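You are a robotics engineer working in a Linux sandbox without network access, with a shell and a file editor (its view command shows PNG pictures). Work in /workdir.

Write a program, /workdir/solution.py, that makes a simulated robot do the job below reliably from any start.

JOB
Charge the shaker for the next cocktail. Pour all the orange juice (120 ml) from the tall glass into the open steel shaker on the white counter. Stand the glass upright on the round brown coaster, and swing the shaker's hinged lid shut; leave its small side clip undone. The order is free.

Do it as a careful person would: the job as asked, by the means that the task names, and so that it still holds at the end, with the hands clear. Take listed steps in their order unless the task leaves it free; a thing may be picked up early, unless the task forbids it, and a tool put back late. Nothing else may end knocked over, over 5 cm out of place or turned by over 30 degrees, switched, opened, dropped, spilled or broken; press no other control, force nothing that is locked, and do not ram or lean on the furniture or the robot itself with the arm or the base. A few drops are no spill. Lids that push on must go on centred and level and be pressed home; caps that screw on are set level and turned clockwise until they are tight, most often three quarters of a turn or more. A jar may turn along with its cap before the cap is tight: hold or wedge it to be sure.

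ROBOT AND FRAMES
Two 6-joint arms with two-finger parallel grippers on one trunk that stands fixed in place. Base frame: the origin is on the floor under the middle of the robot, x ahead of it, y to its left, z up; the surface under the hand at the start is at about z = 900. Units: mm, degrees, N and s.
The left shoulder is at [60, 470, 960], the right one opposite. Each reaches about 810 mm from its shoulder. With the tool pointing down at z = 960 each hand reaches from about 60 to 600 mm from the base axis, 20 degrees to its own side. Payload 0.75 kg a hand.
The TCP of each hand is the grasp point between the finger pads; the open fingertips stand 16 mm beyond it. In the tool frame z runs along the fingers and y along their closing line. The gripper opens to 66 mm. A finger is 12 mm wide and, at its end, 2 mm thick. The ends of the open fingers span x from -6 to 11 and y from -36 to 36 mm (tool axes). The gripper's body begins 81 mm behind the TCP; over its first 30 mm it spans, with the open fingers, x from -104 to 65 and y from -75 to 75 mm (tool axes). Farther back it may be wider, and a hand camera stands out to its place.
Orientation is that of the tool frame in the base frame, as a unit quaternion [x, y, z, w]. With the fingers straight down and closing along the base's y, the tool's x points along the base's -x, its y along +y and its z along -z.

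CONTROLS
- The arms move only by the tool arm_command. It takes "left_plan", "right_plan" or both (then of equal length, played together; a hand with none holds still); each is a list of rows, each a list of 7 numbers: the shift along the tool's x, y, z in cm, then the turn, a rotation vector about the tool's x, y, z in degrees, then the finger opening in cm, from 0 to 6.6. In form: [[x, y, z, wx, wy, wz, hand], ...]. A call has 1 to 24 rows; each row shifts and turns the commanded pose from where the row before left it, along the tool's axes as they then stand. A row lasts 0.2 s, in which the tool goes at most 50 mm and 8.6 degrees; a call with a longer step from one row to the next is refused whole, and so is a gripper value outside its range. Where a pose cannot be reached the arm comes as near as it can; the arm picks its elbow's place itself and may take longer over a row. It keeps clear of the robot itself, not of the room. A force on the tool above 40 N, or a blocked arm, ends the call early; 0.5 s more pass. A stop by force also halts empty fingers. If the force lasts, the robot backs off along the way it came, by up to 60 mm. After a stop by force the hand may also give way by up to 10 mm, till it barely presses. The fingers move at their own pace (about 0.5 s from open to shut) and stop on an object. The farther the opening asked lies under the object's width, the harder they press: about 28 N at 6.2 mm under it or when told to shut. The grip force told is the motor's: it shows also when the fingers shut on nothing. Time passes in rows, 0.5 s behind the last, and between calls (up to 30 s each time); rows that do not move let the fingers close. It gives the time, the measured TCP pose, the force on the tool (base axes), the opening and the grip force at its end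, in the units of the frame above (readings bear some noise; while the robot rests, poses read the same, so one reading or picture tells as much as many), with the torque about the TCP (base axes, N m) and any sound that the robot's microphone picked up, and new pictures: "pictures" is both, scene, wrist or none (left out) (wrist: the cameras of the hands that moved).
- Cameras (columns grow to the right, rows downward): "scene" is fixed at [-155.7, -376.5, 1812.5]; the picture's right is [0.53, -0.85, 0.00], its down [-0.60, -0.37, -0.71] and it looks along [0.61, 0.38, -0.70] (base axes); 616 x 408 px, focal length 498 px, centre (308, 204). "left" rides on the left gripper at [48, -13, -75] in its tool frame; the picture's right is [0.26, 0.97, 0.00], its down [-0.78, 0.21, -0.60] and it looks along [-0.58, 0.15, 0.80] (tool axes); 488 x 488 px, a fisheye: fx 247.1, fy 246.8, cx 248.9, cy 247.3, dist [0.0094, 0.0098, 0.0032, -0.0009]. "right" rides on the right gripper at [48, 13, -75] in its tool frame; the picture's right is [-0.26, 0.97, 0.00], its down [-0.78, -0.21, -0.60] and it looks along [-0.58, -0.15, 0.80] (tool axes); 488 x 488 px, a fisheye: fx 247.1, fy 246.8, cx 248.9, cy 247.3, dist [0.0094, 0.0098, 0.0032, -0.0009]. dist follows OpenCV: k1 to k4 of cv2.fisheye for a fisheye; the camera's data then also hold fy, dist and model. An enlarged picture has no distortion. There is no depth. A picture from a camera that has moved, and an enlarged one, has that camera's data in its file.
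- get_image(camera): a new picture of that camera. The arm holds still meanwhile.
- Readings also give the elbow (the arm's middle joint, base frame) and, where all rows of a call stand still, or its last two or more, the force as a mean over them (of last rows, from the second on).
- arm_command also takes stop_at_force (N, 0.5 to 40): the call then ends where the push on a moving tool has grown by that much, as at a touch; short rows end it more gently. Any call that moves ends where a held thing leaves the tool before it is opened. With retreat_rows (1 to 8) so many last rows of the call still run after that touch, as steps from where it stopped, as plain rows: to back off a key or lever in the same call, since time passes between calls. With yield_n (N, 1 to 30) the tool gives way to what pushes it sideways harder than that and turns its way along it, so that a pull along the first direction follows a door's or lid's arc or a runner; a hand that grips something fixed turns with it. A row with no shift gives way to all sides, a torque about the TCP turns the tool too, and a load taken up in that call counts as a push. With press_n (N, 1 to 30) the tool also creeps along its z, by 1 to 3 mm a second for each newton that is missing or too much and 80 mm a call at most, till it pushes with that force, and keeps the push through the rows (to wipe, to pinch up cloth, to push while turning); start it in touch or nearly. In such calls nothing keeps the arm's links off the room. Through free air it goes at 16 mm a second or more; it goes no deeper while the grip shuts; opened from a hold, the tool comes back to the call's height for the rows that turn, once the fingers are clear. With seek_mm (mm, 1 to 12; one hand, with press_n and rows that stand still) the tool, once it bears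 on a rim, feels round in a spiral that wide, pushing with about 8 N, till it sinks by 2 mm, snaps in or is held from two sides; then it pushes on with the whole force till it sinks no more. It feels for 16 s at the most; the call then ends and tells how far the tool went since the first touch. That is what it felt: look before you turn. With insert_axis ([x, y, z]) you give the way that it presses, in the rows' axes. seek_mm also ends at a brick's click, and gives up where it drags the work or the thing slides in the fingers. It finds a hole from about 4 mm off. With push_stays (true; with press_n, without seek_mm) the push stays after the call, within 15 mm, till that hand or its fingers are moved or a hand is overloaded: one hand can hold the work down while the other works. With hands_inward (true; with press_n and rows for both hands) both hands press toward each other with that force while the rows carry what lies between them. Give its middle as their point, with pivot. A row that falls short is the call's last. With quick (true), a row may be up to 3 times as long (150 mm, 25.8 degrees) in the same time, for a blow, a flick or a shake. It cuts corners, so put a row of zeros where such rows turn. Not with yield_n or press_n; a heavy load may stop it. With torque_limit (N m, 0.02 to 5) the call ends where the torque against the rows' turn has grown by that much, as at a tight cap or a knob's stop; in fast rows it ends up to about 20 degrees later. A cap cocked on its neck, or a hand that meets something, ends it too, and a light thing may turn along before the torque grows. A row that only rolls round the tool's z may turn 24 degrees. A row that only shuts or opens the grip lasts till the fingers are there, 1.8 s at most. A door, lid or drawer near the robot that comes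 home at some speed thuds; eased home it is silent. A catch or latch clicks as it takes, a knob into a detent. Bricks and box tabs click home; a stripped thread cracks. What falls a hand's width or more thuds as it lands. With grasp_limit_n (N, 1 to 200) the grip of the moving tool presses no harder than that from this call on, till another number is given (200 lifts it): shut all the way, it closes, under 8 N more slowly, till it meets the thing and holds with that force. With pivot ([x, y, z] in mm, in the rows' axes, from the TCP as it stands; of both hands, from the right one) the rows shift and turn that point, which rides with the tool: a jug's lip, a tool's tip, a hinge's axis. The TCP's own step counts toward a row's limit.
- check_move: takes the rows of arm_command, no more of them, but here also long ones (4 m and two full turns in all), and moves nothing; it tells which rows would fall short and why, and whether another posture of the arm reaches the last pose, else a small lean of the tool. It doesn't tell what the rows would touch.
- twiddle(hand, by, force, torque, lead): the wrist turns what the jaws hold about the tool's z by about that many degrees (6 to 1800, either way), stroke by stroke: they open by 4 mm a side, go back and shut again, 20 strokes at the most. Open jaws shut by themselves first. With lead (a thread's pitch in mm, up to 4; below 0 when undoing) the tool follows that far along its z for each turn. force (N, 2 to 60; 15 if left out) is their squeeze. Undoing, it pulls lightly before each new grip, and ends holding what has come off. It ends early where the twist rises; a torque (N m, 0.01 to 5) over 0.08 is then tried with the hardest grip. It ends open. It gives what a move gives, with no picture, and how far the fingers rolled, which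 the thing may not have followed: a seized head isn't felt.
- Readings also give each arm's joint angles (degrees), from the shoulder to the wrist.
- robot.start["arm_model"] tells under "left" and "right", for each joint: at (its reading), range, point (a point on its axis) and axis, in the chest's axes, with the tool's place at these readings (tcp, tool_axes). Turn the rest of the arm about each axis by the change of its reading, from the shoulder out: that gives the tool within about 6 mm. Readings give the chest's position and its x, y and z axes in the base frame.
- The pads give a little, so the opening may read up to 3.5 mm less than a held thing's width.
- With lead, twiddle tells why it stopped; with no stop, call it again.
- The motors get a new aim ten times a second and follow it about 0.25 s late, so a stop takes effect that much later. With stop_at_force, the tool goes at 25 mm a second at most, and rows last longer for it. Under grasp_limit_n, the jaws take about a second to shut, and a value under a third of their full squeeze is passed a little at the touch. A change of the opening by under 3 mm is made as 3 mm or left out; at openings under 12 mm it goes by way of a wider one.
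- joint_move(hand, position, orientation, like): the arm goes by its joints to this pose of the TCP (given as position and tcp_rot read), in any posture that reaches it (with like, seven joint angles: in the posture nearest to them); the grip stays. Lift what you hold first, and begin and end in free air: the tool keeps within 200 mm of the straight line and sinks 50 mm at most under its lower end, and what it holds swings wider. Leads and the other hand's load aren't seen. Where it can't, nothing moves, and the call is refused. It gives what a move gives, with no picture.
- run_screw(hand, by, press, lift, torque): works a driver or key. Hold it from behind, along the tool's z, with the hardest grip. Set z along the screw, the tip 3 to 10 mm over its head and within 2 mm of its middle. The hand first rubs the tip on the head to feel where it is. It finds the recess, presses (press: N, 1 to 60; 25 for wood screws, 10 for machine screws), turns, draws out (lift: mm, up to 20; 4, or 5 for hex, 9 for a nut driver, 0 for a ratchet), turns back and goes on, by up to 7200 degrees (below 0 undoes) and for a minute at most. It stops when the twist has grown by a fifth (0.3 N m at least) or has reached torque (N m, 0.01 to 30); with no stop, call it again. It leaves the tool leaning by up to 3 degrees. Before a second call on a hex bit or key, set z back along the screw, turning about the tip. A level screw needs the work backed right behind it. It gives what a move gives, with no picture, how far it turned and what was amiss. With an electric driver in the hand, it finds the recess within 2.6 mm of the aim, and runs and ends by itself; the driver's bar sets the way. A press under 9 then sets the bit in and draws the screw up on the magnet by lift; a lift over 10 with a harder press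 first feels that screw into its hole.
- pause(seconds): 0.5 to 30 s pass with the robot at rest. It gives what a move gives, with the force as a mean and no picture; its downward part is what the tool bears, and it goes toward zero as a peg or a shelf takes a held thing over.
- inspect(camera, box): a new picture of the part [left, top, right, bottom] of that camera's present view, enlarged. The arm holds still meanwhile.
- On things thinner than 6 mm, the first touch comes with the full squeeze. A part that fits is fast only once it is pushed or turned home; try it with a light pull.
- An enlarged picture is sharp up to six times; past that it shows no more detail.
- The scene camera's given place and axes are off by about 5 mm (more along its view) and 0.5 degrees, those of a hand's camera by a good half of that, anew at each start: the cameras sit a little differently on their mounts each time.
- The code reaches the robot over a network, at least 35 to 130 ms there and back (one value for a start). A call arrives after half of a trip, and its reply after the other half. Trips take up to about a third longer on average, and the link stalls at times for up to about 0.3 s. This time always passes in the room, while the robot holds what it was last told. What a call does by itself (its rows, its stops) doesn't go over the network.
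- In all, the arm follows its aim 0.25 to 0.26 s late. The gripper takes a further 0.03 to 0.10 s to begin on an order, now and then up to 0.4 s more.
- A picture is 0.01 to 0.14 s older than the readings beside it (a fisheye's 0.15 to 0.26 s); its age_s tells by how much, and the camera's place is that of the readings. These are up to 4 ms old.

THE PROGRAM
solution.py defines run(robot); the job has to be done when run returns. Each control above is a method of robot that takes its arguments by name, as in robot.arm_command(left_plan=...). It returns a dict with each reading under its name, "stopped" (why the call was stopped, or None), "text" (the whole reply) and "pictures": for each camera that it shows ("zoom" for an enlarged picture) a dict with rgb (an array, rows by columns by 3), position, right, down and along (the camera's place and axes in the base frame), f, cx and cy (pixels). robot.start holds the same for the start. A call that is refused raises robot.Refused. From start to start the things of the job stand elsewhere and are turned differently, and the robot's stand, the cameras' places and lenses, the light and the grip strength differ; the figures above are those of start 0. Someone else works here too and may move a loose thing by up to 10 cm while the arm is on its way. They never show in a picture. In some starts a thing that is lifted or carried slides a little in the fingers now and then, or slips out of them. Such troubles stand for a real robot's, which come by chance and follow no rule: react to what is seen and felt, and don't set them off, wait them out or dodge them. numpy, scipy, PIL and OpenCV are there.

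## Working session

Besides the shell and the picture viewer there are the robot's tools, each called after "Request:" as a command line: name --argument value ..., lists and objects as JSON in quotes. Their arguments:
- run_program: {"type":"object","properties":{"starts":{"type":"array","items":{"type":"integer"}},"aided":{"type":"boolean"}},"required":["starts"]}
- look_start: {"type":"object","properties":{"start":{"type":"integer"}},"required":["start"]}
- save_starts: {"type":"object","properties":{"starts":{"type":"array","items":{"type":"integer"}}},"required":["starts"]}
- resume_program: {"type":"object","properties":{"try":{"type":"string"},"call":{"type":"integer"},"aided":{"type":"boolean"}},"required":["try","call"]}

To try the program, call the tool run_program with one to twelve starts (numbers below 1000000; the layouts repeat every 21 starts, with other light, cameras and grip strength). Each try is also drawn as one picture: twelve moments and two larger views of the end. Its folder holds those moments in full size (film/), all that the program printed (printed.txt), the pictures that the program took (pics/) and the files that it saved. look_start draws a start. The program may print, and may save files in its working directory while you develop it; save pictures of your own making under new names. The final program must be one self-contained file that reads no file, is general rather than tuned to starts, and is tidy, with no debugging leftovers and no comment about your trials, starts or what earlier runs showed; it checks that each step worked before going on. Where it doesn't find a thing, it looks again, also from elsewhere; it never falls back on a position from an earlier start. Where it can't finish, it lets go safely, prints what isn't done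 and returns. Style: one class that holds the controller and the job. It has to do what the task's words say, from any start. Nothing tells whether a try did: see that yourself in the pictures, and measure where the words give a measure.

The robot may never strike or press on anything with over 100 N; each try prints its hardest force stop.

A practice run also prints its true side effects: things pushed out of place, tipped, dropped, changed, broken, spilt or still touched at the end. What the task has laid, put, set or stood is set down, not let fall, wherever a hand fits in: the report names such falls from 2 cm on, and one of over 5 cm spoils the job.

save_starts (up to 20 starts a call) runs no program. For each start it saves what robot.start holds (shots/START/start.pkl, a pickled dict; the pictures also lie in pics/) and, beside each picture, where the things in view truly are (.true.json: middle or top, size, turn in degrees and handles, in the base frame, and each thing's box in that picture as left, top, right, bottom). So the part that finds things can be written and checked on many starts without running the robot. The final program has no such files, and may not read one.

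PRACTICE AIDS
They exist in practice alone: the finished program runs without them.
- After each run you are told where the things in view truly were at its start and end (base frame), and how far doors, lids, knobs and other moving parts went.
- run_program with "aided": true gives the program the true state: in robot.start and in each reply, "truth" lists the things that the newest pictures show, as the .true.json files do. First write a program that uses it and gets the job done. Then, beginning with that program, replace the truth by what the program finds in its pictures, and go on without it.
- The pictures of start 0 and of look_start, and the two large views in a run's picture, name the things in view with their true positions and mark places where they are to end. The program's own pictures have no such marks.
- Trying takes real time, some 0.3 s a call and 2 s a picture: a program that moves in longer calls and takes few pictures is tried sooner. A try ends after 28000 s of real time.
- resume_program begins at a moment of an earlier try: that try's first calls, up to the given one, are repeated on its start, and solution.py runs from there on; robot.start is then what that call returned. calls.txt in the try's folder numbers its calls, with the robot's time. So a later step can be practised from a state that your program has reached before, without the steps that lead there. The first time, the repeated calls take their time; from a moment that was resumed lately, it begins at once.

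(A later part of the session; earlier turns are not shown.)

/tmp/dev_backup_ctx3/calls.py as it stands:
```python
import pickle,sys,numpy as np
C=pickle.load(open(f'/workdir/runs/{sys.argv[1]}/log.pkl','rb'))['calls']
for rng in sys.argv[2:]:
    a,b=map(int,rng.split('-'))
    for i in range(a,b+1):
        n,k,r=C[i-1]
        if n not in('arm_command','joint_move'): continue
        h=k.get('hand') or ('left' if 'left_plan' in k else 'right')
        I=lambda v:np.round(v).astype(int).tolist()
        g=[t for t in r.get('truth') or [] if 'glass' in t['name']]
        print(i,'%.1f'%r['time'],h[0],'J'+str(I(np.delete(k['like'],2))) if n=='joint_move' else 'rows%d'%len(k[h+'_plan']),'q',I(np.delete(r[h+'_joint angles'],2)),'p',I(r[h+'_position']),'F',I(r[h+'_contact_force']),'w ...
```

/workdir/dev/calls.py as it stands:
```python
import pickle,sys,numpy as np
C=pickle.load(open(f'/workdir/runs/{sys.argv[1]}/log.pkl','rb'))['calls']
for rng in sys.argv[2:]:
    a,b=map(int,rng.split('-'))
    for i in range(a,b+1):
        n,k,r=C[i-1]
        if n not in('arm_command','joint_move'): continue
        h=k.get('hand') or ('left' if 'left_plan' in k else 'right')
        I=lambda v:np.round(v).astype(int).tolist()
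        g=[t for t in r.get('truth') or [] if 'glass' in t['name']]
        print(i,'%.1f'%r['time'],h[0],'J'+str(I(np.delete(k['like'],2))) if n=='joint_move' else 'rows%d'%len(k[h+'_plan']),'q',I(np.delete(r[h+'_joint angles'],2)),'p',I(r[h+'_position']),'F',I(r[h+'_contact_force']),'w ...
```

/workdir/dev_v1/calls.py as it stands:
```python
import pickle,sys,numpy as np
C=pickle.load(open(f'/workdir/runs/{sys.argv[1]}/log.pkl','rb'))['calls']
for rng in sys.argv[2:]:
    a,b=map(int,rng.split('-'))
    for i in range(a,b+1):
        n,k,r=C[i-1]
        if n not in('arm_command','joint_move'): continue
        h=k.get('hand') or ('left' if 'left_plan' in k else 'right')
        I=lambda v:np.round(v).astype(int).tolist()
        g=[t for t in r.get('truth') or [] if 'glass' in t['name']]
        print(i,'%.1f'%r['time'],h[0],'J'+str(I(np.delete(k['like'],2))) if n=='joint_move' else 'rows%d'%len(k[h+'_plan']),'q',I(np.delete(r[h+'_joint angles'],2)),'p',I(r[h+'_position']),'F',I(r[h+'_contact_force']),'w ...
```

```bash
cd /workdir; grep -E "PRINT|CRASH|TRUTH moved|REFUSED|STOP|out of reach" runs/025_*/dev.txt | cut -c1-220; echo; cat runs/025_start2145/dev.txt | cut -c1-170
```

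```text
runs/025_start19/dev.txt:[34 37s] STOP arm_command stopped in row 4 (right hand): the force on the tool passed its limit at 40 N (the reading
runs/025_start19/dev.txt:[83 155s] TEXT right hand out of reach, approached as far as the arm can: row 11 (row 11: the arm can't take that pose from this posture; short by 5.0 mm and 1.0 degrees)
runs/025_start2145/dev.txt:[61 97s] TRUTH moved glass [392.0, -81.0, 979.0] [394.0, -80.0, 975.0] yaw 37.0 37.0 tilt 0
runs/025_start2145/dev.txt:[76 121s] PRINT Setback in stand_glass: the glass is not where it was
runs/025_start2145/dev.txt:[85 127s] PRINT Setback in stand_glass: the glass is not where it was
runs/025_start2145/dev.txt:[96 137s] PRINT Setback in stand_glass: the glass is not where it was
runs/025_start2145/dev.txt:[104 143s] PRINT Setback in stand_glass: the glass is not where it was
runs/025_start2145/dev.txt:[135 190s] PRINT Setback in stand_glass: the glass is not where it was
runs/025_start2145/dev.txt:[143 198s] PRINT Setback in stand_glass: the glass is not where it was
runs/025_start2145/dev.txt:[156 208s] PRINT Setback in stand_glass: the glass is not where it was
runs/025_start2145/dev.txt:[167 217s] PRINT Setback in stand_glass: the glass is not where it was
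runs/025_start2145/dev.txt:[172 224s] PRINT Not done: stand the glass on the coaster
runs/025_start24/dev.txt:[63 88s] TRUTH moved glass [368.0, -50.0, 975.0] [365.0, -43.0, 975.0] yaw 5.0 -7.0 tilt 0
runs/025_start25/dev.txt:[121 171s] TRUTH moved shaker [598.0, 224.0, 982.0] [600.0, 222.0, 982.0] yaw -93.0 -96.0 tilt 0
runs/025_start37/dev.txt:[40 56s] PRINT Setback in pour_juice: the glass slid in the fingers as it was lifted
runs/025_start4/dev.txt:[78 111s] PRINT Setback in stand_glass: the glass is not where it was
runs/025_start4/dev.txt:[98 133s] TRUTH moved coaster [613.0, -137.0, 903.0] [645.0, -169.0, 903.0] yaw -170.0 -172.0 tilt 0
runs/025_start4/dev.txt:[100 133s] PRINT Setback in stand_glass: the coaster is not where it was
runs/025_start4/dev.txt:[102 136s] TRUTH moved coaster [646.0, -169.0, 903.0] [651.0, -175.0, 903.0] yaw -172.0 -174.0 tilt 0
runs/025_start4/dev.txt:[127 170s] TRUTH moved shaker [598.0, 224.0, 982.0] [600.0, 222.0, 982.0] yaw -93.0 -95.0 tilt 0

[0 0s] survey
[0 0s]   fit fingers left m 0.98 sh 1.00 su 0.6 
[0 0s]   fit fingers right m 0.98 sh 1.00 su 1.8 
[0 0s] search glass shaker coaster measure
[4 0s]   match glass scene 40.0 m 0.89 sh 1.00 err [12  4  0] tilt 0/0
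[5 0s]   match shaker scene 40.0 m 0.77 sh 1.00 err [7 4 0] yaw -0
[6 0s]   match coaster scene 40.0 m 0.92 sh 1.00 err [ 6 -3 -1]
[7 0s]   match measure scene 40.0 m 0.79 sh 1.00 err [ 6 -2  0]
[7 0s] pour_juice
[8 0s]   fit shaker scene m 0.76 sh 1.00 su 0.2 err [ 5 -1  0] yaw -0
[8 0s]   lid read 95.0 true 95.0
[9 0s]   fit coaster scene m 0.93 sh 1.00 su 1.2 err [ 5 -5 -1]
[10 0s]   fit glass scene m 0.87 sh 1.00 su 0.6 err [ 6 -4  0] tilt 0/0
[10 0s]  plan {'cost': 1, 'hand': 'left', 'gap': 21, 'bearing': -69}  [-58  17 116  17 -39 -13] [-60  30  87  22 -24 -19]
[10 0s] take_glass
[12 13s]   fit glass scene m 0.86 sh 1.00 su 0.5 err [ 6 -4  0] tilt 0/0
[13 17s]  travel left [-58  17 116  17 -39 -13] off [ 0.2 -0.5 -0.5  0.1  0.8  0.3]
[14 17s]   fit glass scene m 0.87 sh 1.00 su 0.4 err [ 7 -4  1] tilt 0/0
[16 18s]   fit glass left m 0.80 sh 0.87 su 1.7 err [ 2 -2  0] tilt 0/0
[19 21s]   fit glass left m 0.76 sh 1.00 su 0.7 err [ 2 -2  0] tilt 0/0
[21 23s]   fit glass left m 0.79 sh 1.00 su 1.1 err [ 3 -2  1] tilt 0/0
[23 25s]   fit glass left m 0.73 sh 1.00 su 1.0 err [ 3 -2  0] tilt 0/0
[27 32s]   fit glass left m 0.65 sh 0.99 su 1.8 err [ 2 -7 -1] tilt 3/1
[28 32s]   fit shaker scene m 0.76 sh 1.00 su 0.2 err [2 0 0] yaw -1
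[28 32s]   lid read 95.0 true 95.0
[28 32s]  plan {'cost': 7, 'hand': 'left', 'gap': 25, 'bearing': -74, 'side': -65, 'offset': 0}  [-19  31  58 -79  56  84] [-40  17  77  37  17  85]
[31 44s]   fit shaker scene m 0.77 sh 1.00 su 0.1 err [2 0 0] yaw -1
[31 44s]   lid read 95.0 true 95.0
[32 48s]  travel left [-19  31  58 -79  56  84] off [-0.1 -0.3 -1.1  1.5 -0.3 -0.7]
[33 48s]   fit shaker scene m 0.74 sh 0.80 su 0.2 err [2 0 0] yaw -1
[33 48s]   lid read 95.0 true 95.0
[34 48s]   fit glass left m 0.67 sh 0.99 su 0.7 err [ 2 -5 -1] tilt 2/3
[34 48s]   orange 0.70
[35 48s]   fit glass scene m 0.88 sh 0.89 su 2.3 err [ 2 -1 -2] tilt 2/3
[38 53s]   fit shaker scene m 0.75 sh 0.77 su 0.2 err [2 0 0] yaw -1
[38 53s]   lid read 95.0 true 95.0
[47 78s]   fit glass left m 0.79 sh 0.89 su 1.5 err [2 2 1] tilt 2/3
[47 78s]   orange -0.03
[47 78s] stand_glass
[48 78s]   fit coaster scene m 0.93 sh 1.00 su 0.7 err [ 1 -3 -1]
[48 78s] put_down right
[49 78s]   fit shaker scene m 0.75 sh 0.81 su 0.2 err [1 0 0] yaw -1
[49 78s]   lid read 95.0 true 95.0
[50 78s]   fit coaster scene m 0.93 sh 1.00 su 0.5 err [ 1 -3 -1]
[50 78s]  plan {'cost': 3, 'hand': 'left', 'gap': 31, 'bearing': -41}  [-70  21 104 -57 -35  45] [-66  29  85 -70 -26  63]
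[52 87s]  travel left [-66  29  85 -70 -26  63] off [ 0.  -0.5 -0.5 -0.7  0.1  0.9]
[52 87s] lower_glass
[53 87s]   fit glass left m 0.75 sh 0.75 su 1.5 err [ 4 -3 11] tilt 1/1
[54 87s]   fit glass scene m 0.72 sh 0.80 su 1.5 err [ 1 -1  0] tilt 2/1
[61 97s] TRUTH moved glass [392.0, -81.0, 979.0] [394.0, -80.0, 975.0] yaw 37.0 37.0 tilt 0
[63 99s]   fit glass left m 0.57 sh 0.98 su 0.5 err [ 1 -3  0] tilt 0/0
[65 108s]  travel left [  1 -20  91  -2 109  -1] off [-0.5  0.5 -0.5  0.3 -0.2 -0.4]
[66 108s]   fit glass scene m 0.74 sh 0.92 su 0.7 err [ 1 -2  0] tilt 0/0
[66 108s]  plan {'cost': 1, 'hand': 'right', 'gap': 20, 'bearing': 49}  [ 49  -5 148   0 -49   0] [ 49   6 125   0 -37   0]
[66 108s] take_glass
[68 111s]   fit glass scene m 0.74 sh 0.92 su 0.4 err [ 1 -2  0] tilt 0/0
[69 115s]  travel right [ 49  -5 148   0 -49   0] off [-0.4 -0.4 -0.4 -0.6  0.1 -0.2]
[70 115s]   fit glass scene m 0.74 sh 0.92 su 0.3 err [ 1 -2  0] tilt 0/0
[72 116s]   fit glass right m 0.43 sh 0.98 su 2.1 err [-2 -3  0] tilt 0/0
[72 116s]   match glass right 15.0 m 0.57 sh 0.54 err [17 -9  0] tilt 0/0
[74 118s]   fit glass right m 0.15 sh 1.00 su 2.2 err [15 -8  0] tilt 0/0
[75 118s]   match glass right 110.0 m 0.56 sh 0.56 err [65 17  0] tilt 0/0
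[76 121s] PRINT Setback in stand_glass: the glass is not where it was
[76 121s] stand_glass
[77 121s]   fit coaster scene m 0.93 sh 1.00 su 0.4 err [ 1 -3 -1]
[78 121s]   fit glass scene m 0.13 sh 0.85 su 0.7 err [60 19  0] tilt 0/0
[79 121s]   match glass scene 110.0 m 0.68 sh 0.84 err [ 0 -2  0] tilt 0/0
[79 121s]  plan {'cost': 1, 'hand': 'right', 'gap': 21, 'bearing': 49}  [ 49  -5 148   0 -49   0] [ 49   6 125   0 -37   0]
[79 121s] take_glass
[80 123s]  travel right [ 49  -5 148   0 -49   0] off [-0.2 -0.4 -0.6 -0.2  0.4 -0.4]
[81 123s]   fit glass scene m 0.74 sh 0.92 su 0.9 err [ 1 -2  0] tilt 0/0
[83 124s]   fit glass right m 0.32 sh 1.00 su 4.0 err [6 0 1] tilt 0/0
[84 124s]   match glass right 110.0 m 0.49 sh 0.45 err [83 32  0] tilt 0/0
[85 127s] PRINT Setback in stand_glass: the glass is not where it was
[85 127s] stand_glass
[86 127s]   fit coaster scene m 0.93 sh 1.00 su 0.3 err [ 1 -3 -2]
[87 127s]   fit glass scene m 0.75 sh 0.92 su 0.4 err [ 1 -2  0] tilt 0/0
[87 127s]  plan {'cost': 1, 'hand': 'right', 'gap': 32, 'bearing': 55}  [ 41  -8 145 -23 -37  16] [ 46   4 122 -22 -26  18]
[87 127s] take_glass
[88 129s]  travel right [ 41  -8 145 -23 -37  16] off [-0.2 -0.3 -0.2 -0.   0.3 -0.5]
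[89 129s]   fit glass scene m 0.74 sh 0.92 su 0.3 err [ 1 -2  0] tilt 0/0
[91 131s]   fit glass right m 0.41 sh 0.98 su 4.1 err [5 0 1] tilt 0/0
[91 131s]   match glass right 15.0 m 0.00 sh 0.00 err [ 1 -2  0] tilt 0/0
[94 134s]   fit glass right m 0.14 sh 1.00 su 3.8 err [ 4 -1  1] tilt 0/0
[95 134s]   match glass right 110.0 m 0.54 sh 0.49 err [38 17  0] tilt 0/0
[96 137s] PRINT Setback in stand_glass: the glass is not where it was
[96 137s] stand_glass
[97 137s]   fit coaster scene m 0.93 sh 1.00 su 0.3 err [ 4 -2 -2]
[98 137s]   fit glass scene m 0.70 sh 0.92 su 0.2 err [5 0 1] tilt 0/0
[98 137s]  plan {'cost': 1, 'hand': 'right', 'gap': 32, 'bearing': 49}  [ 49  -9 145   0 -35   0] [ 49   4 122   0 -24   0]
[98 137s] take_glass
[99 139s]  travel right [ 49  -9 145   0 -35   0] off [ 0.1 -0.1  0.2  0.4 -0.  -0.7]
[100 139s]   fit glass scene m 0.72 sh 0.92 su 0.2 err [5 0 1] tilt 0/0
[102 140s]   fit glass right m 0.30 sh 1.00 su 2.4 err [5 0 1] tilt 0/0
[103 140s]   match glass right 110.0 m 0.50 sh 0.29 err [89 61  0] tilt 0/0
[104 143s] PRINT Setback in stand_glass: the glass is not where it was
[104 143s] shut_lid
[105 143s]   fit shaker scene m 0.78 sh 1.00 su 0.1 err [5 1 0] yaw -1
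[105 143s]   lid read 95.0 true 95.0
[105 143s]  plan {'cost': 3, 'hand': 'left', 'gap': 18, 'bearing': -32, 'pitch': 25} [ 0  0 40] [-59  21  65  41  39 -47] [-41  19  76  14  34 -17]
[107 150s]  travel right [  3 -17  96  -3 111   2] off [ 0.  -0.2 -0.3  0.2 -0.1  0. ]
[110 156s]   fit shaker scene m 0.78 sh 1.00 su 0.1 err [5 1 1] yaw -1
[110 156s]   lid read 95.0 true 95.0
[111 158s]  travel left [-59  21  65  41  39 -47] off [-0.2 -0.1 -0.6  0.1  0.6  0.5]
[112 158s]   fit shaker scene m 0.78 sh 1.00 su 0.1 err [5 1 1] yaw -1
[112 158s]   lid read 95.0 true 95.0
[115 161s]   fit shaker left m 0.66 sh 0.35 su 0.7 err [5 1 1] yaw -1
[116 163s] TRUTH lid 95.0 91.2
[117 168s] TRUTH lid 91.2 7.6
[118 170s] TRUTH lid 7.6 -0.0
[118 170s] TEXT heard: click
[120 175s]  travel left [  1 -20  91  -3 108   0] off [-0.1  0.7 -1.1  0.   0.2  0.2]
[122 177s]   fit shaker scene m 0.66 sh 1.00 su 0.4 err [5 1 0] yaw -1
[122 177s]   lid read 0.0 true -0.0
[122 177s] clear_away
[123 177s]   fit glass scene m 0.74 sh 1.00 su 0.4 err [ 5 -1  1] tilt 0/0
[124 177s]   fit coaster scene m 0.93 sh 1.00 su 0.2 err [ 4 -2 -2]
[125 177s]   fit shaker scene m 0.66 sh 1.00 su 0.4 err [5 1 0] yaw -1
[125 177s]   lid read 0.0 true -0.0
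[125 177s] stand_glass
[126 177s]   fit coaster scene m 0.93 sh 1.00 su 0.2 err [ 4 -2 -2]
[127 177s]   fit glass scene m 0.73 sh 1.00 su 0.3 err [ 5 -1  1] tilt 0/0
[127 177s]  plan {'cost': 3, 'hand': 'right', 'gap': 21, 'bearing': 37}  [ 65  -2 145  35 -53 -21] [ 56   8 123  31 -40 -23]
[127 177s] take_glass
[129 182s]   fit glass scene m 0.74 sh 1.00 su 0.3 err [ 5 -1  1] tilt 0/0
[130 186s]  travel right [ 65  -2 145  35 -53 -21] off [-0.4 -0.3 -0.4 -0.3  0.  -0.6]
[131 186s]   fit glass scene m 0.75 sh 1.00 su 0.3 err [ 5 -1  1] tilt 0/0
[133 187s]   fit glass right m 0.30 sh 1.00 su 2.9 err [5 0 1] tilt 0/0
[134 187s]   match glass right 110.0 m 0.37 sh 0.89 err [ 80 -49   0] tilt 0/0
[135 190s] PRINT Setback in stand_glass: the glass is not where it was
[135 190s] stand_glass
[136 190s]   fit coaster scene m 0.94 sh 1.00 su 0.2 err [ 4 -2 -2]
[137 190s]   fit glass scene m 0.74 sh 1.00 su 0.3 err [ 5 -1  1] tilt 0/0
[137 190s]  plan {'cost': 1, 'hand': 'right', 'gap': 32, 'bearing': 67}  [ 28  -3 139 -57 -48  37] [ 39   7 119 -54 -34  43]
[137 190s] take_glass
[138 194s]  travel right [ 28  -3 139 -57 -48  37] off [-0.1 -0.3 -0.3 -0.2  0.4 -0.3]
[139 194s]   fit glass scene m 0.74 sh 1.00 su 0.3 err [5 0 1] tilt 0/0
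[141 195s]   fit glass right m 0.36 sh 0.86 su 4.4 err [ 4 -1  1] tilt 0/0
[142 195s]   match glass right 110.0 m 0.55 sh 0.59 err [108  16   0] tilt 0/0
[143 198s] PRINT Setback in stand_glass: the glass is not where it was
[143 198s] stand_glass
[144 198s]   fit coaster scene m 0.93 sh 1.00 su 0.2 err [ 4 -2 -2]
[145 198s]   fit glass scene m 0.12 sh 1.00 su 3.5 err [78 19  0] tilt 0/0
[146 198s]   match glass scene 110.0 m 0.70 sh 1.00 err [4 0 0] tilt 0/0
[146 198s]  plan {'cost': 2, 'hand': 'right', 'gap': 21, 'bearing': 55}  [ 41  -4 147 -19 -50  11] [ 45   7 124 -16 -37  12]
[146 198s] take_glass
[147 201s]  travel right [ 41  -4 147 -19 -50  11] off [-0.3 -0.  -0.5 -0.5 -0.  -0.3]
[148 201s]   fit glass scene m 0.72 sh 1.00 su 0.5 err [4 0 0] tilt 0/0
[150 202s]   fit glass right m 0.37 sh 1.00 su 2.4 err [5 0 1] tilt 0/0
[151 202s]   match glass right 110.0 m 0.49 sh 0.54 err [93 31  0] tilt 0/0
[154 205s]   fit glass right m 0.28 sh 1.00 su 2.6 err [5 0 1] tilt 0/0
[155 205s]   match glass right 110.0 m 0.42 sh 0.80 err [34 25 -1] tilt 0/0
[156 208s] PRINT Setback in stand_glass: the glass is not where it was
[156 208s] stand_glass
[157 208s]   fit coaster scene m 0.94 sh 1.00 su 0.2 err [ 4 -2 -2]
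[158 208s]   fit glass scene m 0.73 sh 1.00 su 0.2 err [5 0 1] tilt 0/0
[158 208s]  plan {'cost': 1, 'hand': 'right', 'gap': 32, 'bearing': 61}  [ 34  -6 142 -43 -41  28] [ 42   6 120 -40 -29  32]
[158 208s] take_glass
[159 211s]  travel right [ 34  -6 142 -43 -41  28] off [-0.3 -0.2 -0.1 -0.5 -0.1 -0.2]
[160 211s]   fit glass scene m 0.73 sh 1.00 su 0.2 err [5 0 1] tilt 0/0
[162 212s]   fit glass right m 0.33 sh 1.00 su 3.9 err [5 0 1] tilt 0/0
[163 212s]   match glass right 110.0 m 0.50 sh 0.57 err [96 43  0] tilt 0/0
[165 215s]   fit glass right m 0.22 sh 1.00 su 3.5 err [8 1 1] tilt 0/0
[166 215s]   match glass right 110.0 m 0.43 sh 0.92 err [  1 -16   1] tilt 0/0
[167 217s] PRINT Setback in stand_glass: the glass is not where it was
[167 217s] clear_away
[169 224s]  travel right [  5 -15 101  -6 104  -1] off [-0.1 -0.1 -0.2 -0.1 -0.2 -0.1]
[170 224s]   fit glass scene m 0.74 sh 1.00 su 0.2 err [5 0 1] tilt 0/0
[171 224s]   fit coaster scene m 0.94 sh 1.00 su 0.2 err [ 4 -2 -2]
[172 224s]   fit shaker scene m 0.67 sh 1.00 su 0.4 err [5 1 0] yaw -0
[172 224s]   lid read 0.0 true -0.0
[172 224s] PRINT Not done: stand the glass on the coaster
[172 224s] cpu 23
```

```bash
cd /workdir; cat runs/025_start4/dev.txt | cut -c1-170
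```

```text
[0 0s] survey
[0 0s]   fit fingers left m 0.98 sh 1.00 su 1.1 
[0 0s]   fit fingers right m 0.97 sh 1.00 su 2.1 
[0 0s] search glass shaker coaster measure
[4 0s]   match glass scene 40.0 m 0.92 sh 1.00 err [ 9 15  0] tilt 0/0
[5 0s]   match shaker scene 40.0 m 0.30 sh 1.00 err [-337 -350    0] yaw 0
[6 0s]   match shaker scene 40.0 m 0.33 sh 1.00 err [-342 -349    0] yaw -0
[7 0s]   match shaker scene 40.0 m 0.74 sh 1.00 err [10 18  0] yaw 1
[8 0s]   match coaster scene 40.0 m 0.94 sh 1.00 err [ 9 20  0]
[9 0s]   match measure scene 40.0 m 0.73 sh 1.00 err [11 24  0]
[9 0s] pour_juice
[10 0s]   fit shaker scene m 0.73 sh 1.00 su 0.4 err [10 23  0] yaw 1
[10 0s]   lid read 95.0 true 95.0
[11 0s]   fit coaster scene m 0.94 sh 1.00 su 0.7 err [ 9 19  0]
[12 0s]   fit glass scene m 0.90 sh 1.00 su 0.3 err [ 9 19  0] tilt 0/0
[12 0s]  plan {'cost': 1, 'hand': 'left', 'gap': 32, 'bearing': -69}  [-38  20 106  58 -37 -45] [-44  33  77  75 -25 -68]
[12 0s] take_glass
[15 16s]   fit glass scene m 0.90 sh 1.00 su 0.2 err [ 9 19  0] tilt 0/0
[16 18s]  travel left [-38  20 106  58 -37 -45] off [ 0.  -0.5 -0.1  0.5  0.3  0.3]
[17 18s]   fit glass scene m 0.90 sh 1.00 su 0.2 err [ 9 19  0] tilt 0/0
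[19 20s]   fit glass left m 0.79 sh 1.00 su 2.1 err [15 14  0] tilt 0/0
[21 22s]   fit glass left m 0.81 sh 1.00 su 1.1 err [14 13  0] tilt 0/0
[24 24s]   fit glass left m 0.81 sh 1.00 su 1.5 err [13 15  0] tilt 0/0
[26 26s]   fit glass left m 0.80 sh 1.00 su 0.9 err [13 14  0] tilt 0/0
[30 34s]   fit glass left m 0.71 sh 0.98 su 0.2 err [14 15 -1] tilt 0/0
[31 34s]   fit shaker scene m 0.73 sh 1.00 su 0.3 err [15 18  0] yaw 1
[31 34s]   lid read 95.0 true 95.0
[31 34s]  plan {'cost': 4, 'hand': 'left', 'gap': 21, 'bearing': 9, 'side': -78, 'offset': 0}  [-28   3  98  85  36 -92] [-38  24  75  87  75  22]
[33 40s]   fit shaker scene m 0.73 sh 1.00 su 0.2 err [15 18  0] yaw 1
[33 40s]   lid read 95.0 true 95.0
[34 42s]  travel left [-28   3  98  85  36 -92] off [-0.2 -0.5  0.   0.2 -0.1 -0.4]
[35 42s]   fit shaker scene m 0.73 sh 1.00 su 0.2 err [15 18  0] yaw 1
[35 42s]   lid read 95.0 true 95.0
[36 42s]   fit glass left m 0.65 sh 0.89 su 1.4 err [ 5 13 -7] tilt 1/3
[36 42s]   orange 0.92
[37 42s]   fit glass scene m 0.90 sh 0.84 su 2.3 err [8 9 5] tilt 3/3
[40 47s]   fit shaker scene m 0.72 sh 1.00 su 0.1 err [ 9 13  0] yaw 1
[40 47s]   lid read 95.0 true 95.0
[48 69s]   fit glass left m 0.73 sh 0.83 su 0.5 err [10 10  4] tilt 1/1
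[48 69s]   orange -0.01
[48 69s] stand_glass
[49 69s]   fit coaster scene m 0.94 sh 1.00 su 0.5 err [ 8 10 -1]
[49 69s] put_down right
[50 69s]   fit shaker scene m 0.72 sh 1.00 su 0.2 err [ 9 13  0] yaw 1
[50 69s]   lid read 95.0 true 95.0
[51 69s]   fit coaster scene m 0.94 sh 1.00 su 0.4 err [ 8 10 -1]
[51 69s]  plan {'cost': 2, 'hand': 'left', 'gap': 40, 'bearing': -69}  [-41  25  96  61 -32 -50] [-44  34  74  80 -25 -73]
[52 75s]  travel left [-44  34  74  80 -25 -73] off [ 0.  -0.3 -0.7  1.3  0.3 -0.7]
[52 75s] lower_glass
[53 75s]   fit glass left m 0.76 sh 0.74 su 1.7 err [13 10  6] tilt 1/1
[54 75s]   fit glass scene m 0.81 sh 0.93 su 1.5 err [ 7  9 -2] tilt 0/1
[64 90s]   fit glass left m 0.56 sh 0.95 su 0.9 err [5 7 0] tilt 0/0
[66 97s]  travel left [ -1 -19  91   5 106  -1] off [-0.3 -0.3 -0.3  0.2 -0.1 -0.4]
[67 97s]   fit glass scene m 0.79 sh 1.00 su 1.3 err [8 7 0] tilt 0/0
[67 97s]  plan {'cost': 1, 'hand': 'right', 'gap': 21, 'bearing': 44}  [ 44   8 131   0 -44   0] [ 44  20 105   0 -30   0]
[67 97s] take_glass
[69 101s]   fit glass scene m 0.79 sh 1.00 su 0.3 err [8 7 0] tilt 0/0
[70 104s]  travel right [ 44   8 131   0 -44   0] off [-0.3 -0.3 -0.5 -0.1 -0.1 -0.4]
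[71 104s]   fit glass scene m 0.79 sh 1.00 su 0.3 err [8 8 0] tilt 0/0
[73 106s]   fit glass right m 0.44 sh 0.87 su 3.9 err [8 9 0] tilt 0/0
[73 106s]   match glass right 15.0 m 0.31 sh 0.85 err [ 1 25  0] tilt 0/0
[76 109s]   fit glass right m 0.21 sh 1.00 su 1.3 err [9 9 0] tilt 0/0
[77 109s]   match glass right 110.0 m 0.46 sh 0.97 err [67 67 -1] tilt 0/0
[78 111s] PRINT Setback in stand_glass: the glass is not where it was
[78 111s] stand_glass
[79 111s]   fit coaster scene m 0.94 sh 1.00 su 0.3 err [ 9 10 -1]
[80 111s]   fit glass scene m 0.76 sh 1.00 su 0.2 err [9 9 0] tilt 0/0
[80 111s]  plan {'cost': 2, 'hand': 'right', 'gap': 21, 'bearing': 44}  [ 44   8 130   0 -44   0] [ 44  20 105   0 -29   0]
[80 111s] take_glass
[81 113s]  travel right [ 44   8 130   0 -44   0] off [-0.4  0.   0.2 -0.9 -0.3  0.1]
[82 113s]   fit glass scene m 0.75 sh 1.00 su 0.2 err [9 9 0] tilt 0/0
[84 114s]   fit glass right m 0.60 sh 0.56 su 4.1 err [8 8 0] tilt 0/0
[87 118s]   fit glass right m 0.65 sh 1.00 su 2.0 err [7 8 0] tilt 0/0
[91 121s]   fit glass right m 0.62 sh 1.00 su 1.0 err [7 8 0] tilt 0/0
[93 123s]   fit glass right m 0.62 sh 0.98 su 0.8 err [7 8 0] tilt 0/0
[97 130s]   fit glass right m 0.75 sh 0.92 su 0.7 err [7 6 2] tilt 0/0
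[97 130s]  plan {'cost': 1, 'hand': 'right', 'gap': 24, 'bearing': 25}  [ 35  21 109  17 -36 -13] [ 34  29  89  22 -24 -19]
[98 133s] TRUTH moved coaster [613.0, -137.0, 903.0] [645.0, -169.0, 903.0] yaw -170.0 -172.0 tilt 0
[98 133s]  travel right [ 34  29  89  22 -24 -19] off [ 0.  -1.  -0.4  0.4  0.3 -0.9]
[99 133s]   fit coaster scene m -0.02 sh 0.44 su 0.0 err [-25  41  -1]
[100 133s]   match coaster scene 110.0 m 0.93 sh 0.66 err [6 9 0]
[100 133s] PRINT Setback in stand_glass: the coaster is not where it was
[100 133s] stand_glass
[101 133s]   fit coaster scene m 0.92 sh 0.69 su 1.2 err [7 8 0]
[101 133s]  plan {'cost': 1, 'hand': 'right', 'gap': 24, 'bearing': 16}  [ 35  24 104  34 -37 -26] [ 32  32  84  42 -26 -37]
[102 136s] TRUTH moved coaster [646.0, -169.0, 903.0] [651.0, -175.0, 903.0] yaw -172.0 -174.0 tilt 0
[102 136s]  travel right [ 32  32  84  42 -26 -37] off [ 0.1 -0.8 -0.8  0.4  0.2 -0.7]
[103 136s]   fit coaster scene m 0.09 sh 0.48 su 0.0 err [ 2 14  0]
[104 136s]   match coaster scene 110.0 m 0.94 sh 0.47 err [7 9 0]
[104 136s] lower_glass
[105 136s]   fit glass right m 0.20 sh 0.90 su 1.8 err [-1  5 76] tilt 7/1
[105 136s]   slides glass right m 0.70 sh 0.33 err [6 8 2] tilt 1/1
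[106 136s]   fit glass scene m 0.76 sh 0.54 su 0.5 err [7 6 2] tilt 1/1
[113 145s]   fit glass right m 0.57 sh 0.52 su 0.6 err [4 6 0] tilt 0/0
[114 151s]  travel right [ -1 -19  89   3 109   3] off [ 0.5  0.1 -0.2 -0.4 -0.4  0.5]
[115 151s]   fit glass scene m 0.78 sh 1.00 su 1.6 err [8 7 0] tilt 0/0
[116 151s]   fit coaster scene m 0.93 sh 0.77 su 2.3 err [8 8 0]
[116 151s] shut_lid
[117 151s]   fit shaker scene m 0.72 sh 1.00 su 0.2 err [ 9 12  1] yaw 1
[117 151s]   lid read 95.0 true 95.0
[117 151s]  plan {'cost': 23, 'hand': 'left', 'gap': 16, 'bearing': -63, 'pitch': -5} [-28 -25  34] [  1  43  52  82 -65 -82] [  -7   20   75  131  -61 -109]
[121 161s]   fit shaker scene m 0.71 sh 1.00 su 0.2 err [ 9 12  1] yaw 1
[121 161s]   lid read 95.0 true 95.0
[122 163s]  travel left [  1  43  52  82 -65 -82] off [-0.  -0.1 -0.8  0.6 -0.  -0.2]
[123 163s]   fit shaker scene m 0.70 sh 1.00 su 0.2 err [ 9 12  1] yaw 1
[123 163s]   lid read 95.0 true 95.0
[125 164s]   fit shaker left m 0.67 sh 0.32 su 2.0 err [ 7 11  1] yaw 1
[126 167s] TRUTH lid 95.0 91.8
[127 170s] TRUTH moved shaker [598.0, 224.0, 982.0] [600.0, 222.0, 982.0] yaw -93.0 -95.0 tilt 0
[127 170s] TRUTH lid 91.8 13.2
[128 172s] TRUTH lid 13.2 5.4
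[129 174s] TRUTH lid 5.4 -0.0
[129 174s] TEXT heard: click
[132 185s]  travel left [  0 -18  90   3 105   0] off [-0.3  0.2 -0.5  0.   0.  -0.3]
[134 186s]   fit shaker scene m 0.57 sh 1.00 su 0.7 err [ 5 13  1] yaw 3
[134 186s]   lid read 0.0 true -0.0
[134 186s] clear_away
[135 186s]   fit glass scene m 0.77 sh 1.00 su 0.3 err [6 6 0] tilt 0/0
[136 186s]   fit coaster scene m 0.93 sh 0.77 su 0.8 err [6 7 0]
[137 186s]   fit shaker scene m 0.58 sh 1.00 su 0.7 err [ 5 13  1] yaw 3
[137 186s]   lid read 0.0 true -0.0
[137 186s] cpu 19
```

```bash
cd /workdir/dev; cat replay.py | head -40; python calls.py 025_start4 92-107 2>&1 | cut -c1-260
```

```text
import pickle,sys,numpy as np,cv2
import final
from final import *
def load(run):
    return pickle.load(open(f'/workdir/runs/{run}/log.pkl','rb'))
def job(D,e,cls=ShakerJob):
    class R: start=D['start']
    J=cls(R)
    for k,v in e['job'].items(): setattr(J,k,v.copy() if hasattr(v,'copy') else v)
    J.readings=dict(e['readings'])
    pic=dict(e['picture'],rgb=cv2.imdecode(e['picture']['rgb'],1))
    return J,J.make_view(e['camera'],pic)
def overlay(J,name,view,results,size=420,gamma=.7):
    im=view['picture']['rgb']; k=size/im.shape[0]
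    im=cv2.resize((255*(im/255.)**gamma).astype(np.uint8),None,fx=k,fy=k,interpolation=cv2.INTER_AREA if k<1 else cv2.INTER_CUBIC)
    for st,col in zip(results,[(0,255,0),(255,0,255),(0,200,255)]):
        P=J.seen_pose(name,view,st); ed,o,sh=J.visible_outline(name,view,P)
        if len(ed):
            for p in J.draw(view,P,ed)[0]: cv2.circle(im,(int((p[0]+.5)*k),int((p[1]+.5)*k)),1,col,-1)
    return im[:,:size] if im.shape[1]<=size else im
def sheet(ims,path,cols=3):
    h=max(i.shape[0] for i in ims); w=max(i.shape[1] for i in ims)
    S=np.zeros((h*((len(ims)+cols-1)//cols),w*cols,3),np.uint8)
    for n,i in enumerate(ims): S[n//cols*h:n//cols*h+i.shape[0],n%cols*w:n%cols*w+i.shape[1]]=i
    cv2.imwrite(path,S[...,::-1])
if __name__=='__main__':
    ims=[]
    for a in sys.argv[1:]:
        run,ns=a.split(':'); D=load(run)
        for n in map(int,ns.split(',')):
            for e in D['log']:
                if e['n']==n and e['name']!='fingers':
                    J,v=job(D,e)
                    r=J.fit(e['name'],v) if e['what']=='fit' else J.match(e['name'],v,*e['args'])
                    im=overlay(J,e['name'],v,[r['state']]).copy()
                    cv2.putText(im,'%s:%d %s %.2f sh%.2f'%(run[4:],n,e['name'],r['mark'],r['share']),(4,14),0,.5,(255,255,0),1); ims.append(im)
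    sheet(ims,'/tmp/replay.png')
92 122.7 r rows4 q [45, 24, 114, -2, -42, -4] p [463, -60, 970] F [-10, -11, 4] w 65.9  
94 124.5 r rows5 q [45, 26, 109, -2, -40, -4] p [479, -46, 969] F [-12, -12, 3] w 65.9  
95 125.8 r rows3 q [45, 26, 109, -3, -40, -4] p [479, -45, 969] F [-11, -9, 5] w 58.5  
96 130.2 r rows19 q [45, 20, 106, -2, -30, -4] p [481, -45, 1024] F [-1, -2, -15] w 58.5  
98 132.9 r rows8 q [35, 27, 90, 19, -23, -23] p [612, -116, 1047] F [-17, -11, -1] w 59.6  
102 135.6 r rows5 q [34, 30, 84, 39, -26, -41] p [646, -146, 1051] F [-18, -12, 0] w 58.5  
107 137.8 r rows3 q [32, 31, 81, 41, -23, -45] p [659, -150, 1058] F [-20, -11, -2] w 58.5  
```

```bash
cd /workdir/dev; python replay.py 025_start2145:72,74,83,91,94,102 025_start4:73,76,105; cat t_gz.py
```

```text
import pickle,sys,numpy as np
for a in sys.argv[1:]:
    run,rng=a.split(':'); lo,hi=map(int,rng.split('-'))
    C=pickle.load(open(f'/workdir/runs/{run}/log.pkl','rb'))['calls']; print(run)
    for i in range(lo,hi+1):
        n,k,r=C[i-1]; g=[(t['centre'],t['tilt']) for t in r.get('truth') or [] if 'glass' in t['name']]
        h='left' if 'left_plan' in k else 'right' if 'right_plan' in k else k.get('hand')
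        print(i,n,r.get('time'),(len(k.get(h+'_plan',[])),r[h+'_position'],r[h+'_width'],r[h+'_gripper_force'],np.round(r[h+'_contact_force']).tolist()) if h else '',g,r.get('heard') or '')
```

View /tmp/replay.png

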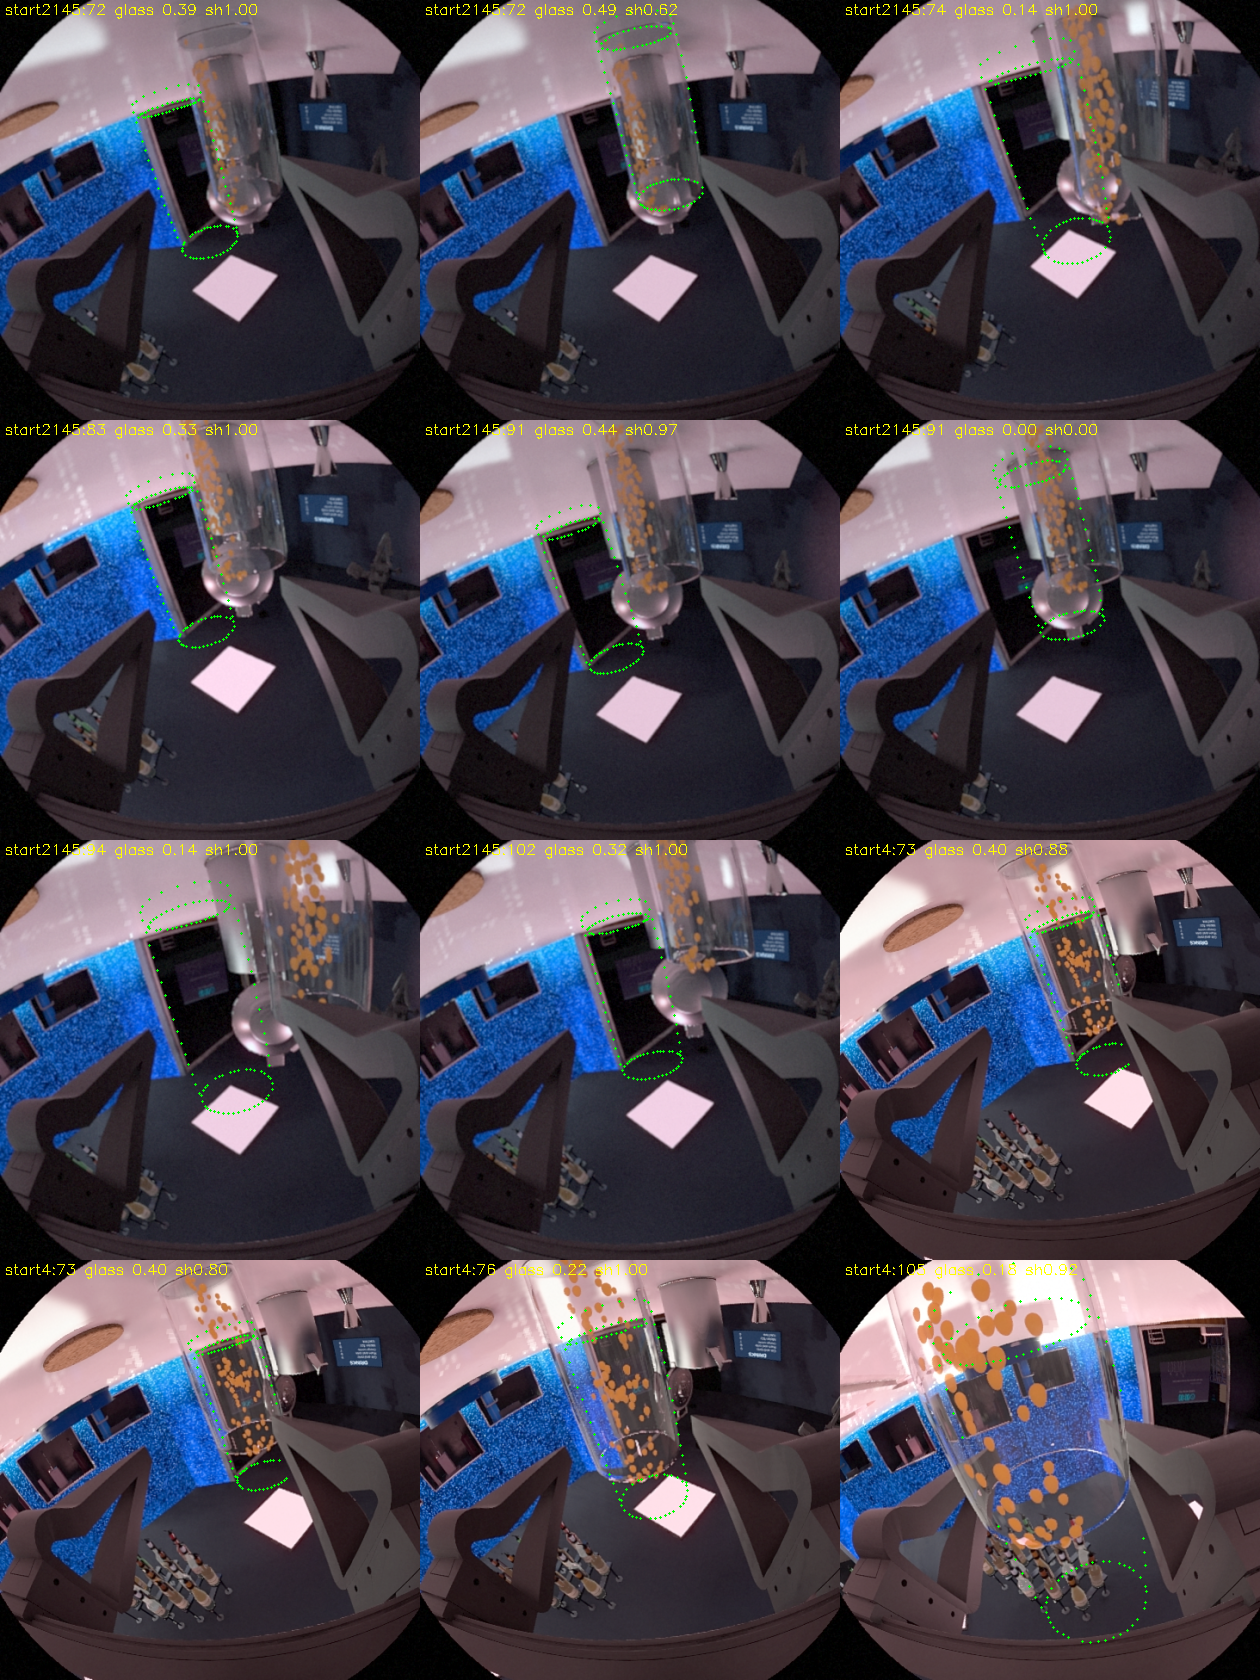

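```bash
cd /workdir/dev; python t_gz.py 025_start4:92-113 025_start37:22-42| cut -c1-220
```

```text
025_start4
92 arm_command 122.7 (4, [462.6, -60.3, 969.5], 65.9, 0.0, [-10.0, -11.0, 4.0]) [([485.0, -63.0, 975.0], 0)] 
93 get_image None  [([485.0, -63.0, 975.0], 0)] 
94 arm_command 124.5 (5, [478.7, -45.5, 969.1], 65.9, 0.1, [-12.0, -12.0, 3.0]) [([485.0, -63.0, 975.0], 0)] 
95 arm_command 125.8 (3, [478.9, -45.0, 969.3], 58.5, 27.8, [-11.0, -9.0, 5.0]) [([486.0, -63.0, 975.0], 0)] 
96 arm_command 130.2 (19, [480.6, -45.2, 1024.4], 58.5, 27.9, [-1.0, -2.0, -15.0]) [([486.0, -62.0, 1030.0], 0)] 
97 get_image None  [([486.0, -62.0, 1030.0], 0)] 
98 arm_command 132.9 (8, [611.9, -115.6, 1047.2], 59.6, 31.9, [-17.0, -11.0, -1.0]) [([608.0, -134.0, 982.0], 3)] 
99 inspect None  [([608.0, -134.0, 982.0], 3)] 
100 inspect None  [([608.0, -134.0, 982.0], 3)] 
101 inspect None  [([608.0, -134.0, 982.0], 3)] 
102 arm_command 135.6 (5, [646.4, -146.2, 1050.6], 58.5, 28.2, [-18.0, -12.0, 0.0]) [([640.0, -169.0, 981.0], 1)] 
103 inspect None  [([640.0, -169.0, 981.0], 1)] 
104 inspect None  [([640.0, -169.0, 981.0], 1)] 
105 get_image None  [([640.0, -169.0, 981.0], 1)] 
106 inspect None  [([640.0, -169.0, 981.0], 1)] 
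107 arm_command 137.8 (3, [659.1, -149.8, 1057.7], 58.5, 28.0, [-20.0, -11.0, -2.0]) [([652.0, -173.0, 989.0], 1)] 
108 arm_command 138.8 (2, [658.8, -147.9, 1053.0], 58.5, 27.8, [-4.0, -3.0, 2.0]) [([652.0, -171.0, 984.0], 0)] 
109 arm_command 139.9 (3, [659.2, -147.1, 1052.1], 58.5, 27.5, [2.0, 2.0, 4.0]) [([652.0, -170.0, 983.0], 0)] 
110 arm_command 140.9 (2, [659.4, -146.9, 1050.8], 58.5, 27.9, [-12.0, -6.0, -0.0]) [([653.0, -170.0, 982.0], 0)] 
111 arm_command 142.3 (3, [659.7, -147.4, 1051.3], 65.9, 0.0, [-11.0, -6.0, -2.0]) [([653.0, -169.0, 981.0], 0)] 
112 arm_command 145.3 (12, [592.9, -165.2, 1070.4], 65.9, 0.1, [17.0, 10.0, -3.0]) [([653.0, -169.0, 981.0], 0)] 
113 get_image None  [([653.0, -169.0, 981.0], 0)] 
025_start37
22 get_image None  [([461.0, -55.0, 975.0], 0)] 
23 arm_command 28.2 (4, [468.1, -68.8, 966.3], 65.9, 0.1, [-14.0, -9.0, 2.0]) [([461.0, -55.0, 975.0], 0)] 
24 arm_command 29.2 (2, [467.7, -68.8, 961.2], 65.9, 0.2, [17.0, 7.0, -4.0]) [([461.0, -55.0, 975.0], 0)] 
25 get_image None  [([461.0, -55.0, 975.0], 0)] 
26 arm_command 31.3 (6, [463.4, -47.7, 962.1], 65.9, 0.1, [-15.0, -10.0, 3.0]) [([461.0, -55.0, 975.0], 0)] 
27 arm_command 32.7 (3, [464.7, -46.9, 962.5], 58.9, 29.2, [-17.0, -9.0, 2.0]) [([461.0, -55.0, 975.0], 0)] 
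28 arm_command 37.1 (19, [465.1, -45.9, 1026.0], 61.3, 0.1, [-2.0, -1.0, -9.0]) [([458.0, -54.0, 976.0], 2)] 
29 get_image None  [([458.0, -55.0, 976.0], 3)] 
30 get_image None  [([458.0, -55.0, 976.0], 2)] 
31 inspect None  [([458.0, -55.0, 976.0], 2)] 
32 arm_command 39.3 (2, [466.7, -44.6, 1025.4], 59.6, 31.8, [9.0, 3.0, -10.0]) [([461.0, -56.0, 975.0], 0)] 
33 arm_command 41.1 (6, [467.1, -45.6, 1025.9], 59.6, 32.3, [2.0, 3.0, 2.0]) [([462.0, -56.0, 975.0], 0)] 
34 arm_command 42.1 (2, [466.7, -45.6, 1025.8], 59.6, 32.0, [-9.0, -6.0, -3.0]) [([462.0, -56.0, 975.0], 0)] 
35 arm_command 44.0 (3, [466.9, -45.6, 1026.0], 65.9, 0.1, [-3.0, -1.0, 1.0]) [([462.0, -56.0, 975.0], 0)] 
36 arm_command 46.8 (11, [477.8, -112.7, 1039.3], 65.9, 0.0, [18.0, 8.0, -2.0]) [([462.0, -56.0, 975.0], 0)] 
37 get_image None  [([462.0, -56.0, 975.0], 0)] 
38 arm_command 51.6 (19, [525.4, -439.6, 1204.7], 65.9, 0.0, [2.0, -3.0, -4.0]) [([462.0, -56.0, 975.0], 0)] 
39 arm_command 56.0 (19, [299.9, -469.5, 1157.7], 65.9, 0.0, [0.0, 1.0, -9.0]) [([462.0, -56.0, 975.0], 0)] 
40 inspect None  [([462.0, -56.0, 975.0], 0)] 
41 inspect None  [([462.0, -56.0, 975.0], 0)] 
42 inspect None  [([462.0, -56.0, 975.0], 0)] 
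```

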